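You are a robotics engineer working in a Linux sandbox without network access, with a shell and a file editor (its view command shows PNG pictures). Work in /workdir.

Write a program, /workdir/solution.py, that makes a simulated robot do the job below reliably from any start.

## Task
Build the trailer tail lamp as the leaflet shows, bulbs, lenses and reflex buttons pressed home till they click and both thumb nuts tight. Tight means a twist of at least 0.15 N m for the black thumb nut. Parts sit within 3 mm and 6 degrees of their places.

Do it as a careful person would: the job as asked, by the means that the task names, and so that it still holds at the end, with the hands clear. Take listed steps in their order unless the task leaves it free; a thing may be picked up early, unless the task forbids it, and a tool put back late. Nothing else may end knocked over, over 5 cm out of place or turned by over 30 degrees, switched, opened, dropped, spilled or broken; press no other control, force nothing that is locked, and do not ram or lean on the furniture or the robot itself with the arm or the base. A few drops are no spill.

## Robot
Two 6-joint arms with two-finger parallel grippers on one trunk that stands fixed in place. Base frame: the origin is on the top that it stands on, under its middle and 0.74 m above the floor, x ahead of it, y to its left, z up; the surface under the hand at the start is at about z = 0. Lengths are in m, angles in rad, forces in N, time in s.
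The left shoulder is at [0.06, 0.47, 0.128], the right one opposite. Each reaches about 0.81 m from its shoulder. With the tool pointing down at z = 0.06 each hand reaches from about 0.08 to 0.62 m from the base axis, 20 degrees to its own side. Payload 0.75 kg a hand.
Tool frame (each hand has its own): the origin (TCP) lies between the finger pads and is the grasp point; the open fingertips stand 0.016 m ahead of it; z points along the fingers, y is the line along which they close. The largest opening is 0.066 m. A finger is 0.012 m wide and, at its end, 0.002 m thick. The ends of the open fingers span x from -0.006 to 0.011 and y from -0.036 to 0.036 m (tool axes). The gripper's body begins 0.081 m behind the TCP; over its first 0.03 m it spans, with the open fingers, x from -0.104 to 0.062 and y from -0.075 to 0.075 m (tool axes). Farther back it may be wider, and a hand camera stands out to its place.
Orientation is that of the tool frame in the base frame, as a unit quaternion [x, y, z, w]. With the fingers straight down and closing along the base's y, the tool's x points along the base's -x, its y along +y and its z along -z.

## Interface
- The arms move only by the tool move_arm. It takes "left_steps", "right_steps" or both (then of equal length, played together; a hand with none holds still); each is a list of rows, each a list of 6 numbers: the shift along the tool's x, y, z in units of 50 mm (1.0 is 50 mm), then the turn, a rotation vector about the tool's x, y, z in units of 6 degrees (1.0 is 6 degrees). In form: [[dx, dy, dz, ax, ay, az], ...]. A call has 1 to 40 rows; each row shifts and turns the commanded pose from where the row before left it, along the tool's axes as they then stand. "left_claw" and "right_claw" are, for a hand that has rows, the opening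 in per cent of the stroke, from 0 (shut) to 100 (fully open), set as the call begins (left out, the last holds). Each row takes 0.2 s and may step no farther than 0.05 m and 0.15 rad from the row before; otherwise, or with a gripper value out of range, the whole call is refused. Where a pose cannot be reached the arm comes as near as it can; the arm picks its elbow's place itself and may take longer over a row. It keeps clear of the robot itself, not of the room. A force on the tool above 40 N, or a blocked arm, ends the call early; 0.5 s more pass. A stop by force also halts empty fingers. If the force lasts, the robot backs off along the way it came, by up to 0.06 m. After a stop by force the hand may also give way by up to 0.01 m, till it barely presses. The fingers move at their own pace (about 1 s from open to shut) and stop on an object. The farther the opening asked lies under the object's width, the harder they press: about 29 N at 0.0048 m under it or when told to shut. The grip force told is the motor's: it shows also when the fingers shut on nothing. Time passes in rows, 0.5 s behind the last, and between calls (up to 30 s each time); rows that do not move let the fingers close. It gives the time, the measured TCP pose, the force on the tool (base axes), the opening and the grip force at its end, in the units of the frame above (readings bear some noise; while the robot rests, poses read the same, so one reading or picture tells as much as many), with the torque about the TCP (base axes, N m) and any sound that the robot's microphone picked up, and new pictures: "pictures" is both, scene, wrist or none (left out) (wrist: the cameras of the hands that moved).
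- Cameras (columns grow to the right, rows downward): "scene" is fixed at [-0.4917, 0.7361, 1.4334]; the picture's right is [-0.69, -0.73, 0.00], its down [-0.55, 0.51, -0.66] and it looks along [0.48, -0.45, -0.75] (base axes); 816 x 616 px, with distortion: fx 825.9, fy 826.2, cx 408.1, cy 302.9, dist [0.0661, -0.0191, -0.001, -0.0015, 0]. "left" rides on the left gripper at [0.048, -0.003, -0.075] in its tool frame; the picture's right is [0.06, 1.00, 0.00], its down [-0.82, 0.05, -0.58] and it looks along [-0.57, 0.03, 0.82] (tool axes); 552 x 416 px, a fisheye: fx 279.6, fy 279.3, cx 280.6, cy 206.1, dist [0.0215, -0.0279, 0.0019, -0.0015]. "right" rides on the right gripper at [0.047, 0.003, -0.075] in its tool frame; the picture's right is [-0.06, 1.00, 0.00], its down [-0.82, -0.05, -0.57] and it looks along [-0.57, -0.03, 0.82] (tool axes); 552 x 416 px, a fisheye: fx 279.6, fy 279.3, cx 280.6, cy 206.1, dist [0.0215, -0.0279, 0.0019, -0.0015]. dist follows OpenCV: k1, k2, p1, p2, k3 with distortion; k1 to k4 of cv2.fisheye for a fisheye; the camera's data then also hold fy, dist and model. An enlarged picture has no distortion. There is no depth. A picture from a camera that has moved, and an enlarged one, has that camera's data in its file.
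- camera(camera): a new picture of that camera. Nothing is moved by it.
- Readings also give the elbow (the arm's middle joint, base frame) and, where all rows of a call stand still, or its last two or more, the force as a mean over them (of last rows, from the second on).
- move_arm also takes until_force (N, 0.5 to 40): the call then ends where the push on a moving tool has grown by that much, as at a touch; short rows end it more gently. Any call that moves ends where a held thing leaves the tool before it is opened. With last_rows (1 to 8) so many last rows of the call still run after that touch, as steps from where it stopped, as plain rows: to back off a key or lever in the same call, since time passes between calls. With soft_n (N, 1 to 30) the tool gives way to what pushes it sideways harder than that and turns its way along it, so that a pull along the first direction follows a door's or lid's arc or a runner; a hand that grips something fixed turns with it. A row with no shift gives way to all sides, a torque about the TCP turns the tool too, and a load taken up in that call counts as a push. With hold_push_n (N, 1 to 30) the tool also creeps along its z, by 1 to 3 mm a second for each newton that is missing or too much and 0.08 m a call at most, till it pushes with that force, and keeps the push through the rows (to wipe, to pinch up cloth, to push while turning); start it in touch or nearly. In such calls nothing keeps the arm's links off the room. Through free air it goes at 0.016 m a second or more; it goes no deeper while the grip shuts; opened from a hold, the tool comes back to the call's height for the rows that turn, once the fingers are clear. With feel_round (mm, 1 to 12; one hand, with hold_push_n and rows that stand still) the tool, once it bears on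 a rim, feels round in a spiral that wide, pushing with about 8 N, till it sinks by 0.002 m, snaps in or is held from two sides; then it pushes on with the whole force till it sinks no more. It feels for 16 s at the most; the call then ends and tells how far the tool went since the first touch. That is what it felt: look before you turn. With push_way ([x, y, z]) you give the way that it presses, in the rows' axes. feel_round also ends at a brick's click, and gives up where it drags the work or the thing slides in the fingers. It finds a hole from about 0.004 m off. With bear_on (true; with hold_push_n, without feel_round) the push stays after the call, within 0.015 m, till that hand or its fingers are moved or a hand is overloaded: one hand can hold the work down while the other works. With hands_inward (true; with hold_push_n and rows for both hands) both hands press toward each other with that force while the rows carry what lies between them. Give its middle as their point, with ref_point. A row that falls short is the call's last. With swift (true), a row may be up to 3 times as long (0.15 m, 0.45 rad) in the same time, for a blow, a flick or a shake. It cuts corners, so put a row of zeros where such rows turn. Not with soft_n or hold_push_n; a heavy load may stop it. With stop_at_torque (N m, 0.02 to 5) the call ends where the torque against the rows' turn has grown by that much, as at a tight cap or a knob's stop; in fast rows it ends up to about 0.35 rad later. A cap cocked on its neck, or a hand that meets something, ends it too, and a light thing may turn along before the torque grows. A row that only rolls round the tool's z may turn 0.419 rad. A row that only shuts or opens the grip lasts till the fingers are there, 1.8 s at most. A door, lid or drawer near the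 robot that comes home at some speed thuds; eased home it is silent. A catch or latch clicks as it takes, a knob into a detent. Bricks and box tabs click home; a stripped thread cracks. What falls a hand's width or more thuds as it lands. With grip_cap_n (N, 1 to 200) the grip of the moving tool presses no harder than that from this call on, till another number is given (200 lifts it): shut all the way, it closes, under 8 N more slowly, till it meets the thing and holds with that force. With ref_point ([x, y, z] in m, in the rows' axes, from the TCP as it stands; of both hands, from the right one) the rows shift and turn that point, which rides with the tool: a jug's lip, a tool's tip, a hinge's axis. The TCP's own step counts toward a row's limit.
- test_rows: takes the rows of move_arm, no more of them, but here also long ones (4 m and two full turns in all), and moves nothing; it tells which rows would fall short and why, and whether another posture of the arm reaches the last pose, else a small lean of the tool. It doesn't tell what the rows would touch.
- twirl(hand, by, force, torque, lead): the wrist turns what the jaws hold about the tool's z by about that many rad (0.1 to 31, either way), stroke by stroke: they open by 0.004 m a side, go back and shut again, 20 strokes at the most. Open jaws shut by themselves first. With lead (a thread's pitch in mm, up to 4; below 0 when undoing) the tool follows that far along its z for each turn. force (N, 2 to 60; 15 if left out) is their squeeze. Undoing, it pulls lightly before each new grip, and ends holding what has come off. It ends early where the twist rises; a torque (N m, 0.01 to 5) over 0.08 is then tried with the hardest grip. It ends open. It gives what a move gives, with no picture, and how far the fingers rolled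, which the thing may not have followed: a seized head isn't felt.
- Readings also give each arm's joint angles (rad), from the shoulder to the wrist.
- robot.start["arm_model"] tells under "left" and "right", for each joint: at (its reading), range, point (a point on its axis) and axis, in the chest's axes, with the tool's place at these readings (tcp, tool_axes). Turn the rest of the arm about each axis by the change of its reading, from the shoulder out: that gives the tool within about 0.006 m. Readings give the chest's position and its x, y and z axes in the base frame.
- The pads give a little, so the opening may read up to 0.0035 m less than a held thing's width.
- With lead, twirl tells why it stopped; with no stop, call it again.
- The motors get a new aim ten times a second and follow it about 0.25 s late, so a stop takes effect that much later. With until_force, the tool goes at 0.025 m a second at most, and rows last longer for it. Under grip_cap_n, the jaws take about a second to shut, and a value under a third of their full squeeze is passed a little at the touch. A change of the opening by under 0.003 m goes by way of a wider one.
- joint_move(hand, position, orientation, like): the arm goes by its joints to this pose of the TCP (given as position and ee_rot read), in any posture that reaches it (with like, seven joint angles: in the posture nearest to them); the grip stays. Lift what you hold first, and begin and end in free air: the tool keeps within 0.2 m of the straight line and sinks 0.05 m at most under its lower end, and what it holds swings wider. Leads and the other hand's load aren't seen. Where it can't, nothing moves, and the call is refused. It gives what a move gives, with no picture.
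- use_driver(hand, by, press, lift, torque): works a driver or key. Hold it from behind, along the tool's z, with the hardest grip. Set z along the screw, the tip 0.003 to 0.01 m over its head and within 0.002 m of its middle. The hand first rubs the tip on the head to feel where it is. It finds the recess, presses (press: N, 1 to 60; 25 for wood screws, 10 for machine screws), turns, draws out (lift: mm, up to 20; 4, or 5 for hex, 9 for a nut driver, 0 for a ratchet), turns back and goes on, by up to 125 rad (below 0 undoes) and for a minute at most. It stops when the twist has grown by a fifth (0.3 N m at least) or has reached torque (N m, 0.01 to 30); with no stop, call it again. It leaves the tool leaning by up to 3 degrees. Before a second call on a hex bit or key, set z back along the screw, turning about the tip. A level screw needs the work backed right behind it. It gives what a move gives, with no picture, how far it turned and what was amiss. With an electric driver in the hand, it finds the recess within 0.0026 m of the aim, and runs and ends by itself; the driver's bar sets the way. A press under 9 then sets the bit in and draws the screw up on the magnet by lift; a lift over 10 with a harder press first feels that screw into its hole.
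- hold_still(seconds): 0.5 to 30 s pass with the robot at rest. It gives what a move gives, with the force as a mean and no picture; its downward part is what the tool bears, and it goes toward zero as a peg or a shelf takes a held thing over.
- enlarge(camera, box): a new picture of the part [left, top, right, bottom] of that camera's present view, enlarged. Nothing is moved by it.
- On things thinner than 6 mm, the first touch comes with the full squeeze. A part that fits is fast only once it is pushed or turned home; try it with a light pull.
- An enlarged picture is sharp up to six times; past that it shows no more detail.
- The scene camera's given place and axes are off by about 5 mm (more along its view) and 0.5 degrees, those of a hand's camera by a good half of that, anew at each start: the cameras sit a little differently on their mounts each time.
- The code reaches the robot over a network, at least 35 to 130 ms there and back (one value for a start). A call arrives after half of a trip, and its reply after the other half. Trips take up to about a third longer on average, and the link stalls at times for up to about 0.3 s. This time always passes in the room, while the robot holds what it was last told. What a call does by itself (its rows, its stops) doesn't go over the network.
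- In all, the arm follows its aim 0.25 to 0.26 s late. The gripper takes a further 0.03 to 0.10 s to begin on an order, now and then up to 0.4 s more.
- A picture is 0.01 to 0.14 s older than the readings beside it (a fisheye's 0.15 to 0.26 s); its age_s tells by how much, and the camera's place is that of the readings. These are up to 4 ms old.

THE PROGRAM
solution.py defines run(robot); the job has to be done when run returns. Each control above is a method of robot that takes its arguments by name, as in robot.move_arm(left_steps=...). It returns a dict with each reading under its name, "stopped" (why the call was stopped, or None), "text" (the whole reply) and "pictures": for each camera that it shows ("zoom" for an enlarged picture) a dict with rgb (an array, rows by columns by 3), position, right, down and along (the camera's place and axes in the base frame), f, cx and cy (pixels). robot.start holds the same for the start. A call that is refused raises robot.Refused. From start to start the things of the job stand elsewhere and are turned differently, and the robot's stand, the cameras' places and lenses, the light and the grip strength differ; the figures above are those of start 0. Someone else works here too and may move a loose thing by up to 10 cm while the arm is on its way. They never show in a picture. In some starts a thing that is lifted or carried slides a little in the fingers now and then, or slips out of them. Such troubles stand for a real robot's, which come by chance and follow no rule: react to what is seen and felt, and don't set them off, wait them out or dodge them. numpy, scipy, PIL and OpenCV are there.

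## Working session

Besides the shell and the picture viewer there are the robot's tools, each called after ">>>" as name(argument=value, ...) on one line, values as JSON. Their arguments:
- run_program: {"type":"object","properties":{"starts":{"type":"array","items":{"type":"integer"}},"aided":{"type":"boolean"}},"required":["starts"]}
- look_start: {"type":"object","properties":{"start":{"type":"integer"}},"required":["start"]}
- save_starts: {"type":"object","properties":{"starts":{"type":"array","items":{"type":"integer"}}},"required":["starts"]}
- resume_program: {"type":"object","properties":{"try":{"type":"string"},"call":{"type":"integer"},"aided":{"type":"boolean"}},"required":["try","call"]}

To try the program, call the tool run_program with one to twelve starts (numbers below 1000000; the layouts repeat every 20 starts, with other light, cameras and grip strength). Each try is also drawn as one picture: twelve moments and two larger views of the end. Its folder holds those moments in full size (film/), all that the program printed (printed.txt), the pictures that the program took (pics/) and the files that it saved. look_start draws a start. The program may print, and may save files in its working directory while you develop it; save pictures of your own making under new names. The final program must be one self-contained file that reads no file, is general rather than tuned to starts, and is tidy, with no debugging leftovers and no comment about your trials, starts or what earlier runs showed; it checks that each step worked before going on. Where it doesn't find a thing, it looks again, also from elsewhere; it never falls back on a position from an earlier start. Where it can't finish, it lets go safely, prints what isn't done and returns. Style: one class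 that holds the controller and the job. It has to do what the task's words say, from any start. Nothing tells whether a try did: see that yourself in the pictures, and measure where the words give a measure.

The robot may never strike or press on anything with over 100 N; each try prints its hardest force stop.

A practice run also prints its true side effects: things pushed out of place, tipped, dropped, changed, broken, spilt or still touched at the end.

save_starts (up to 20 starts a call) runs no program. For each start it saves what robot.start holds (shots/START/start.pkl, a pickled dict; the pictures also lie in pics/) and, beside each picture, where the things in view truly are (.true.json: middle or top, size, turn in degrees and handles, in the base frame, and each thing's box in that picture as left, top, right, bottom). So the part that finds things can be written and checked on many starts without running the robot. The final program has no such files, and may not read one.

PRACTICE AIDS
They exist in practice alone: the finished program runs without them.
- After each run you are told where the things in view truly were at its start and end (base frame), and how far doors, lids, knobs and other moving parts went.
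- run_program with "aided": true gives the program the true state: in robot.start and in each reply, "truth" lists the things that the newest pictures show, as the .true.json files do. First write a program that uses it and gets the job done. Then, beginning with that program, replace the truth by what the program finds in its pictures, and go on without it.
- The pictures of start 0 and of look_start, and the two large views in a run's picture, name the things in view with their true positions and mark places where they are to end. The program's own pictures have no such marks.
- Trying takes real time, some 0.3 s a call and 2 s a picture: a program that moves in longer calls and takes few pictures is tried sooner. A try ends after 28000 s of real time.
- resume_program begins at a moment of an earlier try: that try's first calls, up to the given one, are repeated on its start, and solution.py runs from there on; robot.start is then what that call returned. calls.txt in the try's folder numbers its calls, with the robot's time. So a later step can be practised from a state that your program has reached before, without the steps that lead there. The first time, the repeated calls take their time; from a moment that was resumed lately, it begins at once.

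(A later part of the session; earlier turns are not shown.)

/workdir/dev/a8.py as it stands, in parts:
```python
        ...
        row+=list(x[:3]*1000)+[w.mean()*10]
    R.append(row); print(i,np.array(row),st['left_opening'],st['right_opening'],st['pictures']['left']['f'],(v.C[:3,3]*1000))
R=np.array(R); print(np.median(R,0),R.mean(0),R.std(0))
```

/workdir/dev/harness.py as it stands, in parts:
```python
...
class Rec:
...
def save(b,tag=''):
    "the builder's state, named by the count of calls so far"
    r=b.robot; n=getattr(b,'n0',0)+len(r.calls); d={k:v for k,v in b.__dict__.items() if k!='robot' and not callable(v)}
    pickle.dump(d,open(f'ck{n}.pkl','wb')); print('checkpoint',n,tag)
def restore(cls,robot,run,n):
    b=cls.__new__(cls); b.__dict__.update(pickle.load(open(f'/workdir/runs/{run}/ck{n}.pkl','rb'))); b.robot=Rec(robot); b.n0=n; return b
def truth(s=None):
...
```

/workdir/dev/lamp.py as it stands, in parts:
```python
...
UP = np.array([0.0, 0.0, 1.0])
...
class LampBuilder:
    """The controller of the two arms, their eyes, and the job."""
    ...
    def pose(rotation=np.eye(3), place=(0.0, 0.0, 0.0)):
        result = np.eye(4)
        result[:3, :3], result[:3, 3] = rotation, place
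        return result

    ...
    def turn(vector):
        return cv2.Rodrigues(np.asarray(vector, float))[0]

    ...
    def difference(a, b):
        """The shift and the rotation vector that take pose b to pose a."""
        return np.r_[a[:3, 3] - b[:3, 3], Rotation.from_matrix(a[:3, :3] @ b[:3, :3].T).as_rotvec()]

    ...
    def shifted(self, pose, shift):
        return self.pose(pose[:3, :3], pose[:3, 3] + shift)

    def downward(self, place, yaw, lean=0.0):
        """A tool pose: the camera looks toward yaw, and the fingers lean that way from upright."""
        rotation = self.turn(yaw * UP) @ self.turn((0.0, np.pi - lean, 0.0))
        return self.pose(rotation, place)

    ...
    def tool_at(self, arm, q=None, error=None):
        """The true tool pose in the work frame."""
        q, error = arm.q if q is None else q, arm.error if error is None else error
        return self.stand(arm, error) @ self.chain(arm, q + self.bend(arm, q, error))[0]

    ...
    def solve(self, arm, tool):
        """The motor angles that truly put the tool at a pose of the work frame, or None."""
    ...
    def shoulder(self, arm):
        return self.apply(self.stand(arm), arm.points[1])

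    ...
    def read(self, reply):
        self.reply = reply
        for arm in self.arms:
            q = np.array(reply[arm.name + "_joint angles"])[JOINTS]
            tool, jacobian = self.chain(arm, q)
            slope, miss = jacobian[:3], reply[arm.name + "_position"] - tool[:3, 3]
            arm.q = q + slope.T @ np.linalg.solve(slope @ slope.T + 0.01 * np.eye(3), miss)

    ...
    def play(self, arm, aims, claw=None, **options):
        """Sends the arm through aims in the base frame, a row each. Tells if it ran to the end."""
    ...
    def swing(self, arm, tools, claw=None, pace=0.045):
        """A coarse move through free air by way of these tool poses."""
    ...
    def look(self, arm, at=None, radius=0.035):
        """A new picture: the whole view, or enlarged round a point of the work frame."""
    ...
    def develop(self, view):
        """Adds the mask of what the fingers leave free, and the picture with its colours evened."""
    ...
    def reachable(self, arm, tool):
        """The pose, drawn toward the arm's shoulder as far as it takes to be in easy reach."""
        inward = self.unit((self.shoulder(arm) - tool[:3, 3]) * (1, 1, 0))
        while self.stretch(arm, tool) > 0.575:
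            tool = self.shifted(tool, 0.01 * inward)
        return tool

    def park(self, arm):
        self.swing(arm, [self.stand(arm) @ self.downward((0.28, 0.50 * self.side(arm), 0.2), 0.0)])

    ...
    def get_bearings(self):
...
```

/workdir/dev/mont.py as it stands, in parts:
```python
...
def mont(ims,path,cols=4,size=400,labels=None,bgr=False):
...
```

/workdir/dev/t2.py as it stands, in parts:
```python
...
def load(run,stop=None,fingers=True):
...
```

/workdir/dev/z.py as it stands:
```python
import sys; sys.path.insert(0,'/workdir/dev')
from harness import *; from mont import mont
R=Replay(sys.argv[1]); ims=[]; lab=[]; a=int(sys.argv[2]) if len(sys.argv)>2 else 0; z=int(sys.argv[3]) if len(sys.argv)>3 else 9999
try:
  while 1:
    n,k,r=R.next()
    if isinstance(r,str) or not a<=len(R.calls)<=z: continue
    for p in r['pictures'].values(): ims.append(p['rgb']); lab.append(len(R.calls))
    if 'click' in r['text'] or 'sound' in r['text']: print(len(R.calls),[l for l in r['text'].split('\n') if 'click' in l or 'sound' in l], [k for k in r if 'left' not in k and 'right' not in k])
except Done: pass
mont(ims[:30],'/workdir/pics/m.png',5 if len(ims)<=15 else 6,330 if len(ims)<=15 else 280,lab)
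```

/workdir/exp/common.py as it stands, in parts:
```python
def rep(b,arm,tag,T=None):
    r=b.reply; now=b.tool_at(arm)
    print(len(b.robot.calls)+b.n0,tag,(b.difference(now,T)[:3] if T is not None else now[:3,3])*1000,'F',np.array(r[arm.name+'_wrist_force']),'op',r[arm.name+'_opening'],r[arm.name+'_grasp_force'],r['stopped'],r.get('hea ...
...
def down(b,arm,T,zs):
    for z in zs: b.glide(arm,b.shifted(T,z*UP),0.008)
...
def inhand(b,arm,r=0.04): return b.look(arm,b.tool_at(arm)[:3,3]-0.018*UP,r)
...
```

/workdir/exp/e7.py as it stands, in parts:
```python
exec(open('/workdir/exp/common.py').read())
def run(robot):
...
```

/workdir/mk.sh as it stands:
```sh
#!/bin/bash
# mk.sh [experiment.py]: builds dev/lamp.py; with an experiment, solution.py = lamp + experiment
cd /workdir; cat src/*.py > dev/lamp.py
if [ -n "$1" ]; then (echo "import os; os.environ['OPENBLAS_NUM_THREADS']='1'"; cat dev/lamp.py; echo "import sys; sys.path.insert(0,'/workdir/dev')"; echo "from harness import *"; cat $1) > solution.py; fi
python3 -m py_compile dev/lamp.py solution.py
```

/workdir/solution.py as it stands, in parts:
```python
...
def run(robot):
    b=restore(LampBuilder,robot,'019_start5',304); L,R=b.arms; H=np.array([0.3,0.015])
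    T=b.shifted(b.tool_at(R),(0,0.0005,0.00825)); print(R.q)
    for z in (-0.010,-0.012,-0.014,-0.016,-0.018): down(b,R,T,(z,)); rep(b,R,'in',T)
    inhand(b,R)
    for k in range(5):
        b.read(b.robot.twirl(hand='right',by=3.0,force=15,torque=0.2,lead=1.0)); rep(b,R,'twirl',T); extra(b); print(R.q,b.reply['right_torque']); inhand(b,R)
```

View /workdir/pics/m.png

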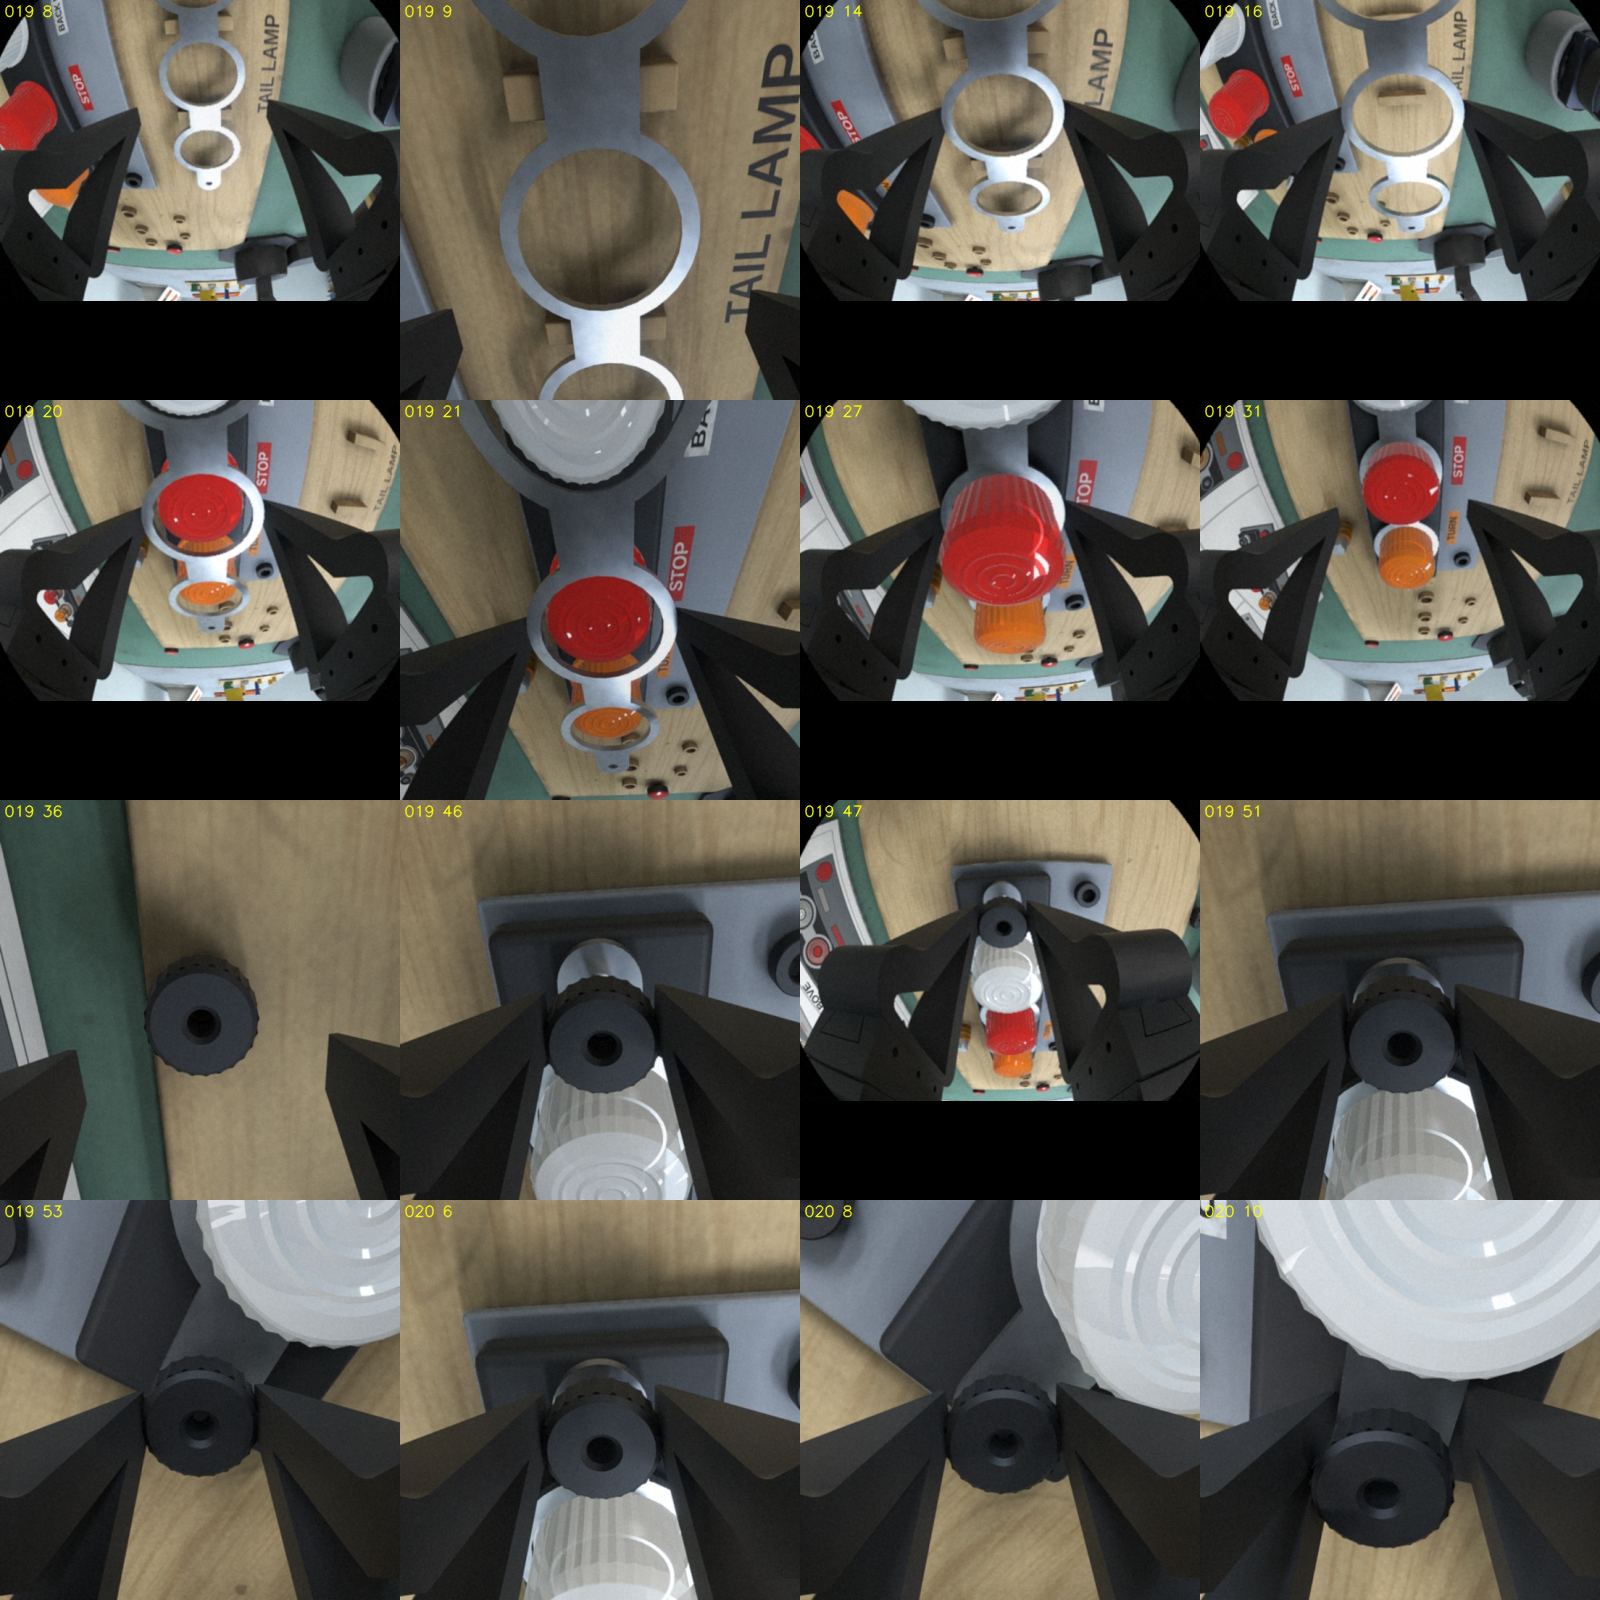

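```bash
cd /workdir && cat > exp/e8.py <<'EOF'
exec(open('/workdir/exp/common.py').read())
def roll(b,arm,ang,n,wait,claw,dz=0,**kw):
    a=arm.aim; aims=[a]*wait+[b.shifted(a@b.pose(b.turn((0,0,ang*(i+1)/n))),dz*(i+1)/n*UP) for i in range(n)]
    q0=arm.q[5]; b.play(arm,aims,claw,**kw); return arm.q[5]-q0
def run(robot):
    b=restore(LampBuilder,robot,'019_start5',304); L,R=b.arms; H=np.array([0.3,0.015])
    T=b.shifted(b.tool_at(R),(0,0.0005,0.00825))
    down(b,R,T,(-0.010,)); rep(b,R,'in',T)
    roll(b,R,0.6,4,0,0); rep(b,R,'first',T); print(b.reply['right_torque'])
    for k in range(30):
        roll(b,R,-1.2,4,2,47)
        d=roll(b,R,1.2,6,4,0,stop_at_torque=0.2); r=b.reply
        print(k,'%.2f'%d,b.difference(b.tool_at(R),T)[:3]*1000,np.array(r['right_wrist_force']),r['right_torque'],r['right_opening'],r['stopped'],r.get('heard'))
        if k%6==0: inhand(b,R)
        if r['stopped']: break
        if k%4==3 and k<20: R.aim=b.shifted(R.aim,-0.0003*UP)
    inhand(b,R); save(b)
EOF
./mk.sh exp/e8.py
```

```text
(no output)
```

>>> resume_program(try="019_start5", call=304)

```text
start 5: the program ran to its end; ended at 502 s after 68 calls; force stops 0; side effects: tl nut1 is still touched; picture: runs/021_start5/film.png
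truly, at the start (base frame, m): silver reflector bowl middle [0.346, 0.296, 0.019], turned -8.0 degrees; silver reflector bowl middle [0.151, 0.272, 0.019], turned -150.0 degrees; silver reflector bowl middle [0.43, 0.196, 0.019], turned -5.0 degrees; lamp bezel middle [0.175, 0.015, 0.023], turned -90.0 degrees; orange bulb middle [0.277, 0.253, 0.028], turned -72.0 degrees; amber lens middle [0.19, -0.215, 0.031], turned -177.0 degrees; red bulb middle [0.145, 0.212, 0.028], turned -95.0 degrees; red lens middle [0.264, -0.23, 0.031], turned 76.0 degrees; white bulb middle [0.365, 0.41, 0.028], turned -23.0 degrees; frosted white lens middle [0.234, -0.319, 0.031], turned -175.0 degrees; black thumb nut middle [0.098, -0.078, 0.009], turned 38.0 degrees; red reflex button middle [0.255, 0.371, 0.019], turned -26.0 degrees; black thumb nut middle [0.427, -0.102, 0.017], turned -179.0 degrees; red reflex button middle [0.423, 0.424, 0.01], turned -79.0 degrees; tail lamp housing middle [0.3, 0.015, 0.032], turned -90.0 degrees; tail lamp job board middle [0.275, 0.015, 0.011], turned -90.0 degrees
truly, at the end (base frame, m): lamp bezel middle [0.323, 0.015, 0.039], turned -91.0 degrees; orange bulb middle [0.388, 0.083, 0.028], turned -118.0 degrees; amber lens middle [0.324, 0.086, 0.055], turned -149.0 degrees; red lens middle [0.323, 0.014, 0.055], turned 75.0 degrees; frosted white lens middle [0.322, -0.058, 0.055], turned -176.0 degrees; black thumb nut middle [0.098, -0.078, 0.009], turned 38.0 degrees; red reflex button middle [0.255, 0.371, 0.019], turned -26.0 degrees; black thumb nut middle [0.321, -0.107, 0.049], turned -108.0 degrees; red reflex button middle [0.423, 0.424, 0.01], turned -79.0 degrees; tail lamp housing middle [0.299, 0.014, 0.032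], turned -91.0 degrees; tail lamp job board middle [0.275, 0.015, 0.011], turned -90.0 degrees; tail lamp leaflet middle [0.565, 0.015, 0.133], turned -90.0 degrees
, 0.02]
0 1.18 [ -0.48   1.24 -10.86] [-0.7 -1.4  3.2] [0.0, -0.02, 0.04] 0.024 None None
1 1.18 [ -0.67   1.62 -11.07] [ 0.3 -1.6  1.4] [-0.05, -0.06, 0.0] 0.024 None None
2 1.18 [ -1.28   1.41 -12.27] [-1.9 -3.5  0.2] [0.2, -0.17, -0.01] 0.024 None None
3 1.18 [ -1.31   1.33 -12.55] [0.3 0.6 3.1] [-0.13, 0.19, 0.08] 0.024 None None
4 1.18 [ -1.23   1.1  -13.27] [1.6 2.4 3.7] [-0.08, 0.2, 0.07] 0.024 None None
5 1.18 [ -1.88   0.44 -13.82] [-4.  -3.8 -0.2] [0.18, -0.17, 0.03] 0.024 None None
6 1.18 [ -1.46   0.84 -14.16] [0.7 0.9 0.2] [-0.04, 0.09, 0.02] 0.024 None None
7 1.19 [ -2.     0.61 -14.84] [-2.8 -3.8 -0.3] [0.22, -0.14, 0.04] 0.024 None None
8 1.19 [ -1.81   0.8  -15.03] [-2.9 -3.4 -0.1] [0.13, -0.09, 0.04] 0.0236 None None
9 1.19 [ -1.91   0.92 -15.22] [-2.7 -3.3  0.5] [0.15, -0.01, 0.05] 0.024 None None
10 1.18 [ -2.01   0.9  -15.19] [-3.2 -3.4 -0.3] [0.23, -0.09, 0.05] 0.024 None None
11 1.19 [ -1.68   0.55 -15.46] [-0.3 -0.1  0. ] [0.04, 0.08, 0.0] 0.024 None None
12 1.19 [ -1.92   0.45 -15.63] [0.3 0.8 1.6] [-0.07, 0.29, 0.03] 0.024 None None
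13 1.18 [ -1.69   0.54 -15.83] [0.7 1.8 0. ] [0.0, 0.07, 0.03] 0.024 None None
14 1.19 [ -2.38   0.11 -16.1 ] [-3.1 -2.5  0.1] [0.14, 0.05, 0.04] 0.024 None None
15 1.19 [ -2.08   0.52 -16.24] [-0.5  0.   0.3] [-0.03, 0.07, 0.07] 0.0236 None None
16 1.18 [ -2.11   0.62 -16.34] [1.1 3.4 1.4] [-0.09, 0.22, 0.04] 0.024 None None
17 1.19 [ -2.55   0.05 -16.73] [-1.6 -4.1 -0.6] [0.26, -0.07, 0.01] 0.024 None None
18 1.19 [ -2.3    0.26 -16.72] [ 0.6  0.2 -0.3] [0.04, 0.14, 0.03] 0.024 None None
19 1.18 [ -2.68  -0.07 -16.82] [-1.4 -0.4  0. ] [0.01, 0.16, 0.05] 0.024 None None
20 1.19 [ -2.59   0.45 -16.81] [1.3 0.4 0.2] [0.0, 0.12, 0.03] 0.024 None None
21 1.18 [ -2.7   -0.28 -16.83] [-2.9 -2.5  0. ] [0.21, -0.01, 0.0] 0.024 None None
22 1.18 [ -2.7    0.23 -17.01] [-2.  -1.9  0.1] [0.19, 0.01, 0.03] 0.0236 None None
23 1.19 [ -2.6    0.54 -17.02] [-3.1 -4.2  0.1] [0.23, 0.03, 0.03] 0.024 None None
24 1.18 [ -2.99  -0.16 -17.31] [-3.3 -3.  -0.1] [0.24, -0.13, 0.05] 0.024 None None
25 1.18 [ -2.8    0.22 -17.2 ] [-5.7 -5.4 -0.3] [0.15, -0.22, 0.02] 0.024 None None
26 1.18 [ -2.9    0.41 -17.11] [-3.3 -3.   0.1] [0.25, -0.09, 0.05] 0.024 None None
27 1.19 [ -2.71   0.23 -17.6 ] [-3.3 -3.3 -0.9] [0.22, -0.08, 0.05] 0.024 None None
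28 1.19 [ -2.7    0.25 -17.51] [-2.6 -2.8 -0.1] [0.3, -0.09, 0.01] 0.024 None None
29 1.18 [ -2.81   0.31 -17.39] [-2.4 -2.6  0.6] [0.11, 0.07, 0.05] 0.024 None None
checkpoint 372
```

```bash
cd /workdir && cat > exp/e8.py <<'EOF'
exec(open('/workdir/exp/common.py').read())
def roll(b,arm,ang,n,wait,claw,dz=0,**kw):
    a=arm.aim; aims=[a]*wait+[b.shifted(a@b.pose(b.turn((0,0,ang*(i+1)/n))),dz*(i+1)/n*UP) for i in range(n)]
    q0=arm.q[5]; b.play(arm,aims,claw,**kw); return arm.q[5]-q0
def run(robot):
    b=restore(LampBuilder,robot,'021_start5',372); L,R=b.arms
    T=b.tool_at(R)
    for k in range(12):
        roll(b,R,-1.2,4,2,47); b.play(R,[R.aim]*4,0); q0=R.q[5]; o=[]
        for j in range(6):
            roll(b,R,0.2,2,0,0); r=b.reply; o.append((0.2*(j+1)-(R.q[5]-q0),r['right_torque'][2]))
        print(k,' '.join('%.0f/%.2f'%(a*1000,t) for a,t in o),b.difference(b.tool_at(R),T)[:3]*1000,r.get('heard'))
        if max(abs(t) for a,t in o)>0.3: break
    inhand(b,R); b.play(R,[R.aim]*3,50); save(b)
EOF
./mk.sh exp/e8.py; python3 dev/z.py runs/021_start5
```

```text
(no output)
```

>>> resume_program(try="021_start5", call=372)

```text
start 5: the program ran to its end; ended at 532 s after 26 calls; force stops 0; side effects: none; picture: runs/022_start5/film.png
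truly, at the start (base frame, m): silver reflector bowl middle [0.346, 0.296, 0.019], turned -8.0 degrees; silver reflector bowl middle [0.151, 0.272, 0.019], turned -150.0 degrees; silver reflector bowl middle [0.43, 0.196, 0.019], turned -5.0 degrees; lamp bezel middle [0.175, 0.015, 0.023], turned -90.0 degrees; orange bulb middle [0.277, 0.253, 0.028], turned -72.0 degrees; amber lens middle [0.19, -0.215, 0.031], turned -177.0 degrees; red bulb middle [0.145, 0.212, 0.028], turned -95.0 degrees; red lens middle [0.264, -0.23, 0.031], turned 76.0 degrees; white bulb middle [0.365, 0.41, 0.028], turned -23.0 degrees; frosted white lens middle [0.234, -0.319, 0.031], turned -175.0 degrees; black thumb nut middle [0.098, -0.078, 0.009], turned 38.0 degrees; red reflex button middle [0.255, 0.371, 0.019], turned -26.0 degrees; black thumb nut middle [0.427, -0.102, 0.017], turned -179.0 degrees; red reflex button middle [0.423, 0.424, 0.01], turned -79.0 degrees; tail lamp housing middle [0.3, 0.015, 0.032], turned -90.0 degrees; tail lamp job board middle [0.275, 0.015, 0.011], turned -90.0 degrees
truly, at the end (base frame, m): lamp bezel middle [0.324, 0.016, 0.039], turned -90.0 degrees; orange bulb middle [0.388, 0.083, 0.028], turned -118.0 degrees; amber lens middle [0.324, 0.087, 0.055], turned -149.0 degrees; red lens middle [0.324, 0.015, 0.055], turned 76.0 degrees; frosted white lens middle [0.323, -0.057, 0.055], turned -175.0 degrees; black thumb nut middle [0.098, -0.078, 0.009], turned 38.0 degrees; red reflex button middle [0.255, 0.372, 0.019], turned -26.0 degrees; black thumb nut middle [0.323, -0.106, 0.049], turned 121.0 degrees; red reflex button middle [0.423, 0.424, 0.01], turned -79.0 degrees; tail lamp housing middle [0.3, 0.016, 0.032],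 turned -90.0 degrees; tail lamp job board middle [0.276, 0.016, 0.011], turned -90.0 degrees; tail lamp leaflet middle [0.565, 0.015, 0.133], turned -90.0 degrees
0 5/0.00 4/0.04 1/0.01 -1/-0.03 -2/0.00 1/0.02 [-0.09 -0.29  0.07] None
1 8/0.00 13/0.06 15/0.11 23/0.16 21/0.17 22/0.17 [ 0.02 -0.26  0.05] None
2 20/0.16 28/0.24 29/0.28 39/0.38 28/0.24 34/0.36 [-2.78 -5.66  0.31] None
checkpoint 398
```

```bash
cd /workdir && python3 - <<'EOF'
import sys; sys.path.insert(0,'dev')
from harness import *
for s in range(20):
    T=truth(s); H=[t['centre'] for t in T if 'housing' in t['name']][0]
    print(s,H[:2],len(T),'; '.join('%s(%.0f,%.0f)%d'%(t['name'].split()[-1],t['c'][0]*1000,t['c'][1]*1000,t['tilt']) for t in T if (t.get('tilt',0)>3 or t['c'][0]>0.15 or t['c'][0]<-0.19) and 'leaflet' not in t['name']))
EOF
cat > exp/e9.py <<'EOF'
def run(robot):
    b=LampBuilder(Rec(robot)); b.n0=0; b.get_bearings()
    import pickle; log=[]
    T=[t for t in truth() if t['name'].split()[-1] in ('bowl','bulb','lens','nut','button')]
    for arm in b.arms:
        mine=[t for t in T if min(b.arms,key=lambda a:np.linalg.norm(b.shoulder(a)-t['c'])) is arm]
        for t in sorted(mine,key=lambda t:t['c'][0]):
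            p=t['c']; d=p-b.shoulder(arm); away=np.arctan2(d[1],d[0])
            for dy in (-0.7,0.7):
                yaw=away+dy; P=b.reachable(arm,b.downward((min(p[0]-0.06*np.cos(yaw),0.19),p[1]-0.06*np.sin(yaw),0.14),yaw))
                if b.solve(arm,P) is None: continue
                b.swing(arm,[P],100); b.look(arm,p,0.045); log.append((len(b.robot.calls),t))
        b.park(arm)
    pickle.dump(log,open('log.pkl','wb'))
EOF
./mk.sh exp/e9.py
```

```text
0 [0.4, -0.085] 16 bowl(153,327)19; lens(249,-261)0
1 [0.4, -0.085] 16 bowl(147,357)28; bulb(187,285)0; bulb(158,135)52; nut(150,-266)16; button(-200,180)29
2 [0.35, -0.035] 16 bulb(166,394)90; bulb(202,261)0; button(-19,312)29
3 [0.35, 0.015] 16 button(-200,178)29
4 [0.35, -0.035] 16 lens(268,-318)0; button(15,293)29
5 [0.3, 0.015] 16 nut(-202,-93)12; button(123,409)9
6 [0.3, 0.015] 16 bowl(-5,413)19; nut(222,-258)0
7 [0.4, -0.085] 16 bowl(150,273)22; nut(-198,-36)61; button(169,350)0
8 [0.35, -0.035] 16 nut(154,-268)0; button(25,324)29
9 [0.35, 0.015] 16 bulb(157,-87)55; lens(47,-409)17; button(160,348)0
10 [0.4, -0.085] 16 bowl(149,369)23; lens(89,-415)14; nut(152,-262)12
11 [0.4, -0.085] 16 bowl(146,303)30; button(-21,412)7; button(29,252)29
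12 [0.4, -0.085] 16 bowl(27,410)22; bowl(-197,61)28; lens(207,-448)0; bulb(151,275)0
13 [0.3, 0.015] 16 bowl(278,328)0; lens(154,-315)15; bulb(214,263)0; button(-64,410)29
14 [0.4, -0.035] 16 bulb(169,287)90; lens(14,-414)15; nut(154,-242)90
15 [0.35, -0.035] 16 button(-208,107)0
16 [0.3, 0.015] 16 lens(154,-378)15
17 [0.3, -0.035] 16 bowl(163,430)0; nut(221,-257)0; button(-72,251)29; nut(248,-357)0
18 [0.4, -0.085] 16 bowl(238,250)0; lens(145,-412)11; button(154,385)29
19 [0.35, -0.035] 16 bowl(150,254)22; lens(32,-415)14; nut(217,-339)0; button(-204,21)7
```

>>> run_program(starts=[21,22,27,29,31,32,33,34])

```text
start 21: the program ran to its end; ended at 162 s after 109 calls; force stops 0; side effects: none; picture: runs/023_start21/film.png
truly, at the start (base frame, m): silver reflector bowl middle [0.547, 0.272, 0.017], turned -133.0 degrees; silver reflector bowl middle [0.303, 0.127, 0.019], turned 33.0 degrees; silver reflector bowl middle [0.291, 0.235, 0.019], turned 175.0 degrees; lamp bezel middle [0.275, -0.085, 0.023], turned -90.0 degrees; orange bulb middle [0.587, 0.2, 0.019], turned -28.0 degrees; amber lens middle [0.321, -0.428, 0.031], turned 113.0 degrees; red bulb middle [0.395, 0.218, 0.028], turned 14.0 degrees; red lens middle [0.381, -0.331, 0.031], turned -178.0 degrees; white bulb middle [0.558, 0.05, 0.016], turned -102.0 degrees; frosted white lens middle [0.297, -0.341, 0.031], turned -32.0 degrees; black thumb nut middle [0.55, -0.351, 0.009], turned 126.0 degrees; red reflex button middle [0.2, 0.095, 0.01], turned 120.0 degrees; black thumb nut middle [0.27, -0.265, 0.017], turned -151.0 degrees; red reflex button middle [0.382, 0.336, 0.01], turned 121.0 degrees; tail lamp housing middle [0.4, -0.085, 0.032], turned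 -90.0 degrees; tail lamp job board middle [0.375, -0.085, 0.011], turned -90.0 degrees
truly, at the end (base frame, m): silver reflector bowl middle [0.547, 0.272, 0.017], turned -133.0 degrees; silver reflector bowl middle [0.303, 0.127, 0.019], turned 33.0 degrees; silver reflector bowl middle [0.291, 0.235, 0.019], turned 175.0 degrees; lamp bezel middle [0.275, -0.085, 0.023], turned -90.0 degrees; orange bulb middle [0.587, 0.2, 0.019], turned -28.0 degrees; amber lens middle [0.321, -0.428, 0.031], turned 113.0 degrees; red bulb middle [0.395, 0.218, 0.028], turned 14.0 degrees; red lens middle [0.381, -0.331, 0.031], turned -178.0 degrees; white bulb middle [0.558, 0.05, 0.016], turned -102.0 degrees; frosted white lens middle [0.297, -0.341, 0.031], turned -32.0 degrees; black thumb nut middle [0.55, -0.351, 0.009], turned 126.0 degrees; red reflex button middle [0.2, 0.095, 0.01], turned 120.0 degrees; black thumb nut middle [0.27, -0.265, 0.017], turned -151.0 degrees; red reflex button middle [0.382, 0.336, 0.01], turned 121.0 degrees

start 22: the program ran to its end; ended at 166 s after 109 calls; force stops 0; side effects: none; picture: runs/023_start22/film.png
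truly, at the start (base frame, m): silver reflector bowl middle [0.222, 0.148, 0.019], turned 153.0 degrees; silver reflector bowl middle [0.381, 0.356, 0.019], turned 176.0 degrees; silver reflector bowl middle [0.454, -0.097, 0.019], turned 79.0 degrees; lamp bezel middle [0.225, -0.035, 0.023], turned -90.0 degrees; orange bulb middle [0.516, 0.359, 0.009], turned 90.0 degrees; amber lens middle [0.351, -0.406, 0.031], turned -90.0 degrees; red bulb middle [0.323, 0.178, 0.028], turned 121.0 degrees; red lens middle [0.358, -0.274, 0.031], turned 91.0 degrees; white bulb middle [0.552, 0.226, 0.019], turned -171.0 degrees; frosted white lens middle [0.459, 0.001, 0.031], turned 2.0 degrees; black thumb nut middle [0.242, -0.216, 0.017], turned -34.0 degrees; red reflex button middle [0.416, 0.176, 0.019], turned 5.0 degrees; black thumb nut middle [0.417, -0.207, 0.017], turned -98.0 degrees; red reflex button middle [0.331, 0.277, 0.019], turned -160.0 degrees; tail lamp housing middle [0.35, -0.035, 0.032], turned -90.0 degrees; tail lamp job board middle [0.325, -0.035, 0.011], turned -90.0 degrees
truly, at the end (base frame, m): silver reflector bowl middle [0.222, 0.148, 0.019], turned 153.0 degrees; silver reflector bowl middle [0.381, 0.356, 0.019], turned 176.0 degrees; silver reflector bowl middle [0.454, -0.097, 0.019], turned 79.0 degrees; lamp bezel middle [0.225, -0.035, 0.023], turned -90.0 degrees; orange bulb middle [0.516, 0.359, 0.009], turned 90.0 degrees; amber lens middle [0.351, -0.406, 0.031], turned -90.0 degrees; red bulb middle [0.323, 0.178, 0.028], turned 121.0 degrees; red lens middle [0.358, -0.274, 0.031], turned 91.0 degrees; white bulb middle [0.552, 0.226, 0.019], turned -171.0 degrees; frosted white lens middle [0.459, 0.001, 0.031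], turned 2.0 degrees; black thumb nut middle [0.242, -0.216, 0.017], turned -34.0 degrees; red reflex button middle [0.416, 0.176, 0.019], turned 5.0 degrees; black thumb nut middle [0.417, -0.207, 0.017], turned -98.0 degrees; red reflex button middle [0.331, 0.277, 0.019], turned -160.0 degrees

start 27: the program ran to its end; ended at 156 s after 109 calls; force stops 0; side effects: none; picture: runs/023_start27/film.png
truly, at the start (base frame, m): silver reflector bowl middle [0.336, 0.254, 0.019], turned 14.0 degrees; silver reflector bowl middle [0.266, 0.125, 0.019], turned -16.0 degrees; silver reflector bowl middle [0.55, 0.188, 0.016], turned 9.0 degrees; lamp bezel middle [0.275, -0.085, 0.023], turned -90.0 degrees; orange bulb middle [0.462, 0.25, 0.028], turned -165.0 degrees; amber lens middle [0.483, -0.458, 0.031], turned 177.0 degrees; red bulb middle [0.413, 0.307, 0.028], turned 108.0 degrees; red lens middle [0.356, -0.435, 0.031], turned 179.0 degrees; white bulb middle [0.411, 0.086, 0.028], turned -167.0 degrees; frosted white lens middle [0.262, -0.275, 0.031], turned 5.0 degrees; black thumb nut middle [0.507, -0.337, 0.017], turned -50.0 degrees; red reflex button middle [0.252, 0.199, 0.019], turned 87.0 degrees; black thumb nut middle [0.202, -0.12, 0.012], turned -16.0 degrees; red reflex button middle [0.569, 0.265, 0.01], turned 165.0 degrees; tail lamp housing middle [0.4, -0.085, 0.032], turned -90.0 degrees; tail lamp job board middle [0.375, -0.085, 0.011], turned -90.0 degrees
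truly, at the end (base frame, m): silver reflector bowl middle [0.336, 0.254, 0.019], turned 14.0 degrees; silver reflector bowl middle [0.55, 0.188, 0.016], turned 9.0 degrees; lamp bezel middle [0.275, -0.085, 0.023], turned -90.0 degrees; orange bulb middle [0.462, 0.25, 0.028], turned -165.0 degrees; amber lens middle [0.483, -0.458, 0.031], turned 177.0 degrees; red bulb middle [0.413, 0.307, 0.028], turned 108.0 degrees; red lens middle [0.356, -0.435, 0.031], turned 179.0 degrees; white bulb middle [0.411, 0.086, 0.028], turned -167.0 degrees; frosted white lens middle [0.262, -0.275, 0.031], turned 5.0 degrees; black thumb nut middle [0.507, -0.337, 0.017], turned -50.0 degrees; red reflex button middle [0.252, 0.199, 0.019], turned 87.0 degrees; black thumb nut middle [0.202, -0.12, 0.012], turned -16.0 degrees; red reflex button middle [0.569, 0.265, 0.01], turned 165.0 degrees

start 29: the program ran to its end; ended at 166 s after 109 calls; force stops 0; side effects: none; picture: runs/023_start29/film.png
truly, at the start (base frame, m): silver reflector bowl middle [0.315, 0.355, 0.019], turned 73.0 degrees; silver reflector bowl middle [0.213, 0.271, 0.019], turned 170.0 degrees; silver reflector bowl middle [0.417, 0.352, 0.019], turned -158.0 degrees; lamp bezel middle [0.225, 0.015, 0.023], turned -90.0 degrees; orange bulb middle [0.507, -0.072, 0.016], turned 54.0 degrees; amber lens middle [0.29, -0.338, 0.031], turned 152.0 degrees; red bulb middle [0.218, 0.382, 0.028], turned 83.0 degrees; red lens middle [0.397, -0.394, 0.029], turned 91.0 degrees; white bulb middle [0.3, 0.203, 0.028], turned -160.0 degrees; frosted white lens middle [0.463, 0.126, 0.031], turned 39.0 degrees; black thumb nut middle [0.397, -0.316, 0.017], turned 98.0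 degrees; red reflex button middle [0.299, 0.432, 0.01], turned 168.0 degrees; black thumb nut middle [0.462, -0.147, 0.017], turned -116.0 degrees; red reflex button middle [0.51, 0.363, 0.01], turned -146.0 degrees; tail lamp housing middle [0.35, 0.015, 0.032], turned -90.0 degrees; tail lamp job board middle [0.325, 0.015, 0.011], turned -90.0 degrees
truly, at the end (base frame, m): silver reflector bowl middle [0.315, 0.355, 0.019], turned 73.0 degrees; silver reflector bowl middle [0.213, 0.271, 0.019], turned 170.0 degrees; silver reflector bowl middle [0.417, 0.352, 0.019], turned -158.0 degrees; lamp bezel middle [0.225, 0.015, 0.023], turned -90.0 degrees; orange bulb middle [0.507, -0.072, 0.016], turned 54.0 degrees; amber lens middle [0.29, -0.338, 0.031], turned 152.0 degrees; red bulb middle [0.218, 0.382, 0.028], turned 83.0 degrees; red lens middle [0.397, -0.394, 0.029], turned 91.0 degrees; white bulb middle [0.3, 0.203, 0.028], turned -160.0 degrees; frosted white lens middle [0.463, 0.126, 0.031], turned 39.0 degrees; black thumb nut middle [0.397, -0.316, 0.017], turned 98.0 degrees; red reflex button middle [0.299, 0.432, 0.01], turned 168.0 degrees; black thumb nut middle [0.462, -0.147, 0.017], turned -116.0 degrees; red reflex button middle [0.51, 0.363, 0.01], turned -146.0 degrees

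start 31: the program ran to its end; ended at 161 s after 109 calls; force stops 0; side effects: none; picture: runs/023_start31/film.png
truly, at the start (base frame, m): silver reflector bowl middle [0.546, 0.218, 0.017], turned -138.0 degrees; silver reflector bowl middle [0.244, 0.266, 0.019], turned -86.0 degrees; silver reflector bowl middle [0.241, 0.201, 0.019], turned 12.0 degrees; lamp bezel middle [0.275, -0.085, 0.023], turned -90.0 degrees; orange bulb middle [0.286, 0.088, 0.028], turned -66.0 degrees; amber lens middle [0.458, -0.518, 0.022], turned -95.0 degrees; red bulb middle [0.423, 0.298, 0.028], turned 17.0 degrees; red lens middle [0.25, -0.275, 0.031], turned 13.0 degrees; white bulb middle [0.213, -0.064, 0.028], turned -68.0 degrees; frosted white lens middle [0.52, -0.038, 0.031], turned -24.0 degrees; black thumb nut middle [0.307, -0.379, 0.017], turned 5.0 degrees; red reflex button middle [0.379, 0.327, 0.01], turned -85.0 degrees; black thumb nut middle [0.358, -0.266, 0.017], turned 135.0 degrees; red reflex button middle [0.429, 0.167, 0.019], turned 101.0 degrees; tail lamp housing middle [0.4, -0.085, 0.032], turned -90.0 degrees; tail lamp job board middle [0.375, -0.085, 0.011], turned -90.0 degrees
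truly, at the end (base frame, m): silver reflector bowl middle [0.546, 0.218, 0.017], turned -138.0 degrees; silver reflector bowl middle [0.244, 0.266, 0.019], turned -86.0 degrees; silver reflector bowl middle [0.241, 0.201, 0.019], turned 12.0 degrees; lamp bezel middle [0.275, -0.085, 0.023], turned -90.0 degrees; orange bulb middle [0.286, 0.088, 0.028], turned -66.0 degrees; amber lens middle [0.458, -0.518, 0.022], turned -95.0 degrees; red bulb middle [0.423, 0.298, 0.028], turned 17.0 degrees; red lens middle [0.25, -0.275, 0.031], turned 13.0 degrees; white bulb middle [0.213, -0.064, 0.028], turned -68.0 degrees; frosted white lens middle [0.52, -0.038, 0.031], turned -24.0 degrees; black thumb nut middle [0.307, -0.379, 0.017], turned 5.0 degrees; red reflex button middle [0.379, 0.327, 0.01], turned -85.0 degrees; black thumb nut middle [0.358, -0.266, 0.017], turned 135.0 degrees; red reflex button middle [0.429, 0.167, 0.019], turned 101.0 degrees

start 32: the program ran to its end; ended at 158 s after 109 calls; force stops 0; side effects: none; picture: runs/023_start32/film.png
truly, at the start (base frame, m): silver reflector bowl middle [0.427, 0.325, 0.016], turned 143.0 degrees; silver reflector bowl middle [0.234, 0.256, 0.019], turned -79.0 degrees; silver reflector bowl middle [0.203, -0.024, 0.017], turned 64.0 degrees; lamp bezel middle [0.275, -0.085, 0.023], turned -90.0 degrees; orange bulb middle [0.536, 0.268, 0.028], turned -64.0 degrees; amber lens middle [0.306, -0.379, 0.031], turned 167.0 degrees; red bulb middle [0.338, 0.095, 0.028], turned 149.0 degrees; white bulb middle [0.551, 0.19, 0.019], turned -101.0 degrees; frosted white lens middle [0.459, -0.293, 0.031], turned 29.0 degrees; black thumb nut middle [0.403, -0.384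, 0.017], turned 119.0 degrees; red reflex button middle [0.271, 0.123, 0.019], turned -177.0 degrees; black thumb nut middle [0.316, -0.265, 0.017], turned 154.0 degrees; red reflex button middle [0.419, 0.163, 0.019], turned -171.0 degrees; tail lamp housing middle [0.4, -0.085, 0.032], turned -90.0 degrees; tail lamp job board middle [0.375, -0.085, 0.011], turned -90.0 degrees; tail lamp leaflet middle [0.662, -0.094, 0.133], turned -92.0 degrees
truly, at the end (base frame, m): silver reflector bowl middle [0.427, 0.325, 0.016], turned 143.0 degrees; silver reflector bowl middle [0.234, 0.256, 0.019], turned -79.0 degrees; silver reflector bowl middle [0.203, -0.024, 0.017], turned 64.0 degrees; lamp bezel middle [0.275, -0.085, 0.023], turned -90.0 degrees; orange bulb middle [0.536, 0.268, 0.028], turned -64.0 degrees; amber lens middle [0.306, -0.379, 0.031], turned 167.0 degrees; red bulb middle [0.338, 0.095, 0.028], turned 149.0 degrees; red lens middle [0.607, -0.533, 0.022], turned -95.0 degrees; white bulb middle [0.551, 0.19, 0.019], turned -101.0 degrees; frosted white lens middle [0.459, -0.293, 0.031], turned 29.0 degrees; black thumb nut middle [0.403, -0.384, 0.017], turned 119.0 degrees; red reflex button middle [0.271, 0.123, 0.019], turned -177.0 degrees; black thumb nut middle [0.316, -0.265, 0.017], turned 154.0 degrees; red reflex button middle [0.419, 0.163, 0.019], turned -171.0 degrees; green grease pot middle [0.365, 0.855, 0.028], turned -90.0 degrees; spares board middle [0.26, 0.895, 0.005], turned -90.0 degrees

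start 33: the program ran to its end; ended at 160 s after 110 calls; force stops 0; side effects: none; picture: runs/023_start33/film.png
truly, at the start (base frame, m): silver reflector bowl middle [0.578, 0.343, 0.01], turned -133.0 degrees; silver reflector bowl middle [0.253, 0.319, 0.019], turned -104.0 degrees; silver reflector bowl middle [0.133, 0.304, 0.019], turned 158.0 degrees; lamp bezel middle [0.175, 0.015, 0.023], turned -90.0 degrees; orange bulb middle [0.171, 0.186, 0.028], turned 132.0 degrees; amber lens middle [0.416, 0.034, 0.031], turned -97.0 degrees; red bulb middle [0.189, 0.348, 0.028], turned 68.0 degrees; red lens middle [0.454, -0.3, 0.028], turned 141.0 degrees; white bulb middle [0.514, 0.278, 0.019], turned -32.0 degrees; frosted white lens middle [0.223, -0.325, 0.031], turned 167.0 degrees; black thumb nut middle [0.418, -0.4, 0.008], turned 86.0 degrees; red reflex button middle [0.236, 0.425, 0.01], turned -128.0 degrees; black thumb nut middle [0.393, -0.128, 0.017], turned -88.0 degrees; red reflex button middle [0.404, 0.139, 0.019], turned 15.0 degrees; tail lamp housing middle [0.3, 0.015, 0.032], turned -90.0 degrees; tail lamp job board middle [0.275, 0.015, 0.011], turned -90.0 degrees
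truly, at the end (base frame, m): silver reflector bowl middle [0.578, 0.343, 0.01], turned -133.0 degrees; silver reflector bowl middle [0.253, 0.319, 0.019], turned -104.0 degrees; silver reflector bowl middle [0.133, 0.304, 0.019], turned 158.0 degrees; lamp bezel middle [0.175, 0.015, 0.023], turned -90.0 degrees; orange bulb middle [0.171, 0.186, 0.028], turned 132.0 degrees; amber lens middle [0.416, 0.034, 0.031], turned -97.0 degrees; red bulb middle [0.189, 0.348, 0.028], turned 68.0 degrees; red lens middle [0.454, -0.3, 0.028], turned 141.0 degrees; white bulb middle [0.514, 0.278, 0.019], turned -32.0 degrees; frosted white lens middle [0.223, -0.325, 0.031], turned 167.0 degrees; black thumb nut middle [0.418, -0.4, 0.008], turned 86.0 degrees; red reflex button middle [0.236, 0.425, 0.01], turned -128.0 degrees; black thumb nut middle [0.393, -0.128, 0.017], turned -88.0 degrees; red reflex button middle [0.404, 0.139, 0.019], turned 15.0 degrees

start 34: the program ran to its end; ended at 157 s after 109 calls; force stops 0; side effects: none; picture: runs/023_start34/film.png
truly, at the start (base frame, m): silver reflector bowl middle [0.246, 0.162, 0.019], turned 163.0 degrees; silver reflector bowl middle [0.29, 0.23, 0.019], turned 152.0 degrees; silver reflector bowl middle [0.36, 0.142, 0.019], turned -53.0 degrees; lamp bezel middle [0.275, -0.035, 0.023], turned -90.0 degrees; orange bulb middle [0.569, 0.253, 0.01], turned -82.0 degrees; amber lens middle [0.348, -0.342, 0.031], turned -7.0 degrees; red bulb middle [0.463, 0.422, 0.019], turned -139.0 degrees; red lens middle [0.414, -0.449, 0.028], turned -69.0 degrees; white bulb middle [0.219, 0.047, 0.028], turned 3.0 degrees; frosted white lens middle [0.503, -0.379, 0.031], turned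 -32.0 degrees; black thumb nut middle [0.281, -0.201, 0.017], turned -177.0 degrees; red reflex button middle [0.467, 0.305, 0.019], turned 12.0 degrees; black thumb nut middle [0.554, -0.277, 0.012], turned -92.0 degrees; red reflex button middle [0.269, 0.335, 0.019], turned 55.0 degrees; tail lamp housing middle [0.4, -0.035, 0.032], turned -90.0 degrees; tail lamp job board middle [0.375, -0.035, 0.011], turned -90.0 degrees
truly, at the end (base frame, m): silver reflector bowl middle [0.246, 0.162, 0.019], turned 163.0 degrees; silver reflector bowl middle [0.29, 0.23, 0.019], turned 152.0 degrees; silver reflector bowl middle [0.36, 0.142, 0.019], turned -53.0 degrees; lamp bezel middle [0.275, -0.035, 0.023], turned -90.0 degrees; orange bulb middle [0.569, 0.253, 0.01], turned -82.0 degrees; amber lens middle [0.348, -0.342, 0.031], turned -7.0 degrees; red bulb middle [0.463, 0.422, 0.019], turned -139.0 degrees; red lens middle [0.414, -0.449, 0.028], turned -69.0 degrees; white bulb middle [0.219, 0.047, 0.028], turned 3.0 degrees; frosted white lens middle [0.503, -0.379, 0.031], turned -32.0 degrees; black thumb nut middle [0.281, -0.201, 0.017], turned -177.0 degrees; red reflex button middle [0.467, 0.305, 0.019], turned 12.0 degrees; black thumb nut middle [0.554, -0.277, 0.012], turned -92.0 degrees; red reflex button middle [0.269, 0.335, 0.019], turned 55.0 degrees; green grease pot middle [0.365, 0.905, 0.028], turned -90.0 degrees
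```

```bash
cd /workdir && cat > dev/cache.py <<'EOF'
from t2 import *
import glob
def cached(run):
    "calibrated builder with views (png-packed), cached"
    f=run+'/cache.pkl'
    if not os.path.exists(f):
        b=load(run)
        for v in b.all:
            v.rgb=cv2.imencode('.png',v.rgb)[1]; del v.image,v.free,v.inside
        d={k:v for k,v in b.__dict__.items() if k!='robot'}; pickle.dump((b.robot.start,d),open(f,'wb'))
    st,d=pickle.load(open(f,'rb'))
    b=LampBuilder(Record(start=st)); b.__dict__.update({k:v for k,v in d.items() if k in('arms','views','zooms','all','reply')})
    for v in b.all: v.rgb=cv2.imdecode(v.rgb,1); b.develop(v)
    return b
def closeups(b,run):
    log=pickle.load(open(run+'/log.pkl','rb')); out=[]
    for n,t in log:
        v=[v for v in b.zooms if v.n==n][0]
        if out and out[-1][0]['centre']==t['centre']: out[-1][1].append(v)
        else: out.append((t,[v]))
    return out
RUNS=sorted(glob.glob('/workdir/runs/023_*'))
if __name__=='__main__':
    ims=[];lab=[]
    for r in RUNS:
        b=cached(r); print(r,''.join(str(int(getattr(v,'sighted',2))) for v in b.views),b.zooms[-1].rgb.shape)
        for t,vs in closeups(b,r):
            if t['tilt']>10 or (t['name'].startswith(('white','frosted')) and t['c'][0]>0.1):
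                for v in vs: ims.append(np.clip(v.image,0,255).astype(np.uint8)); lab.append('%s %d'%(r[-2:],t['tilt']))
    mont(ims[:48],'pics/m.png',8,220,lab)
EOF
time python3 dev/cache.py
```

```text
/workdir/runs/023_start21 111111111101111111111101 (552, 552, 3)
/workdir/runs/023_start22 111111111001111111111101 (552, 552, 3)
/workdir/runs/023_start27 111111111001111111111101 (552, 552, 3)
/workdir/runs/023_start29 111111111001111111111101 (552, 552, 3)
/workdir/runs/023_start31 111111111001111111111101 (552, 552, 3)
/workdir/runs/023_start32 111111111001111111111101 (552, 552, 3)
/workdir/runs/023_start33 111111111101111111111101 (552, 552, 3)
/workdir/runs/023_start34 111111111111111111111101 (552, 552, 3)
real	0m36.177s
user	0m35.443s
sys	0m0.610s
```

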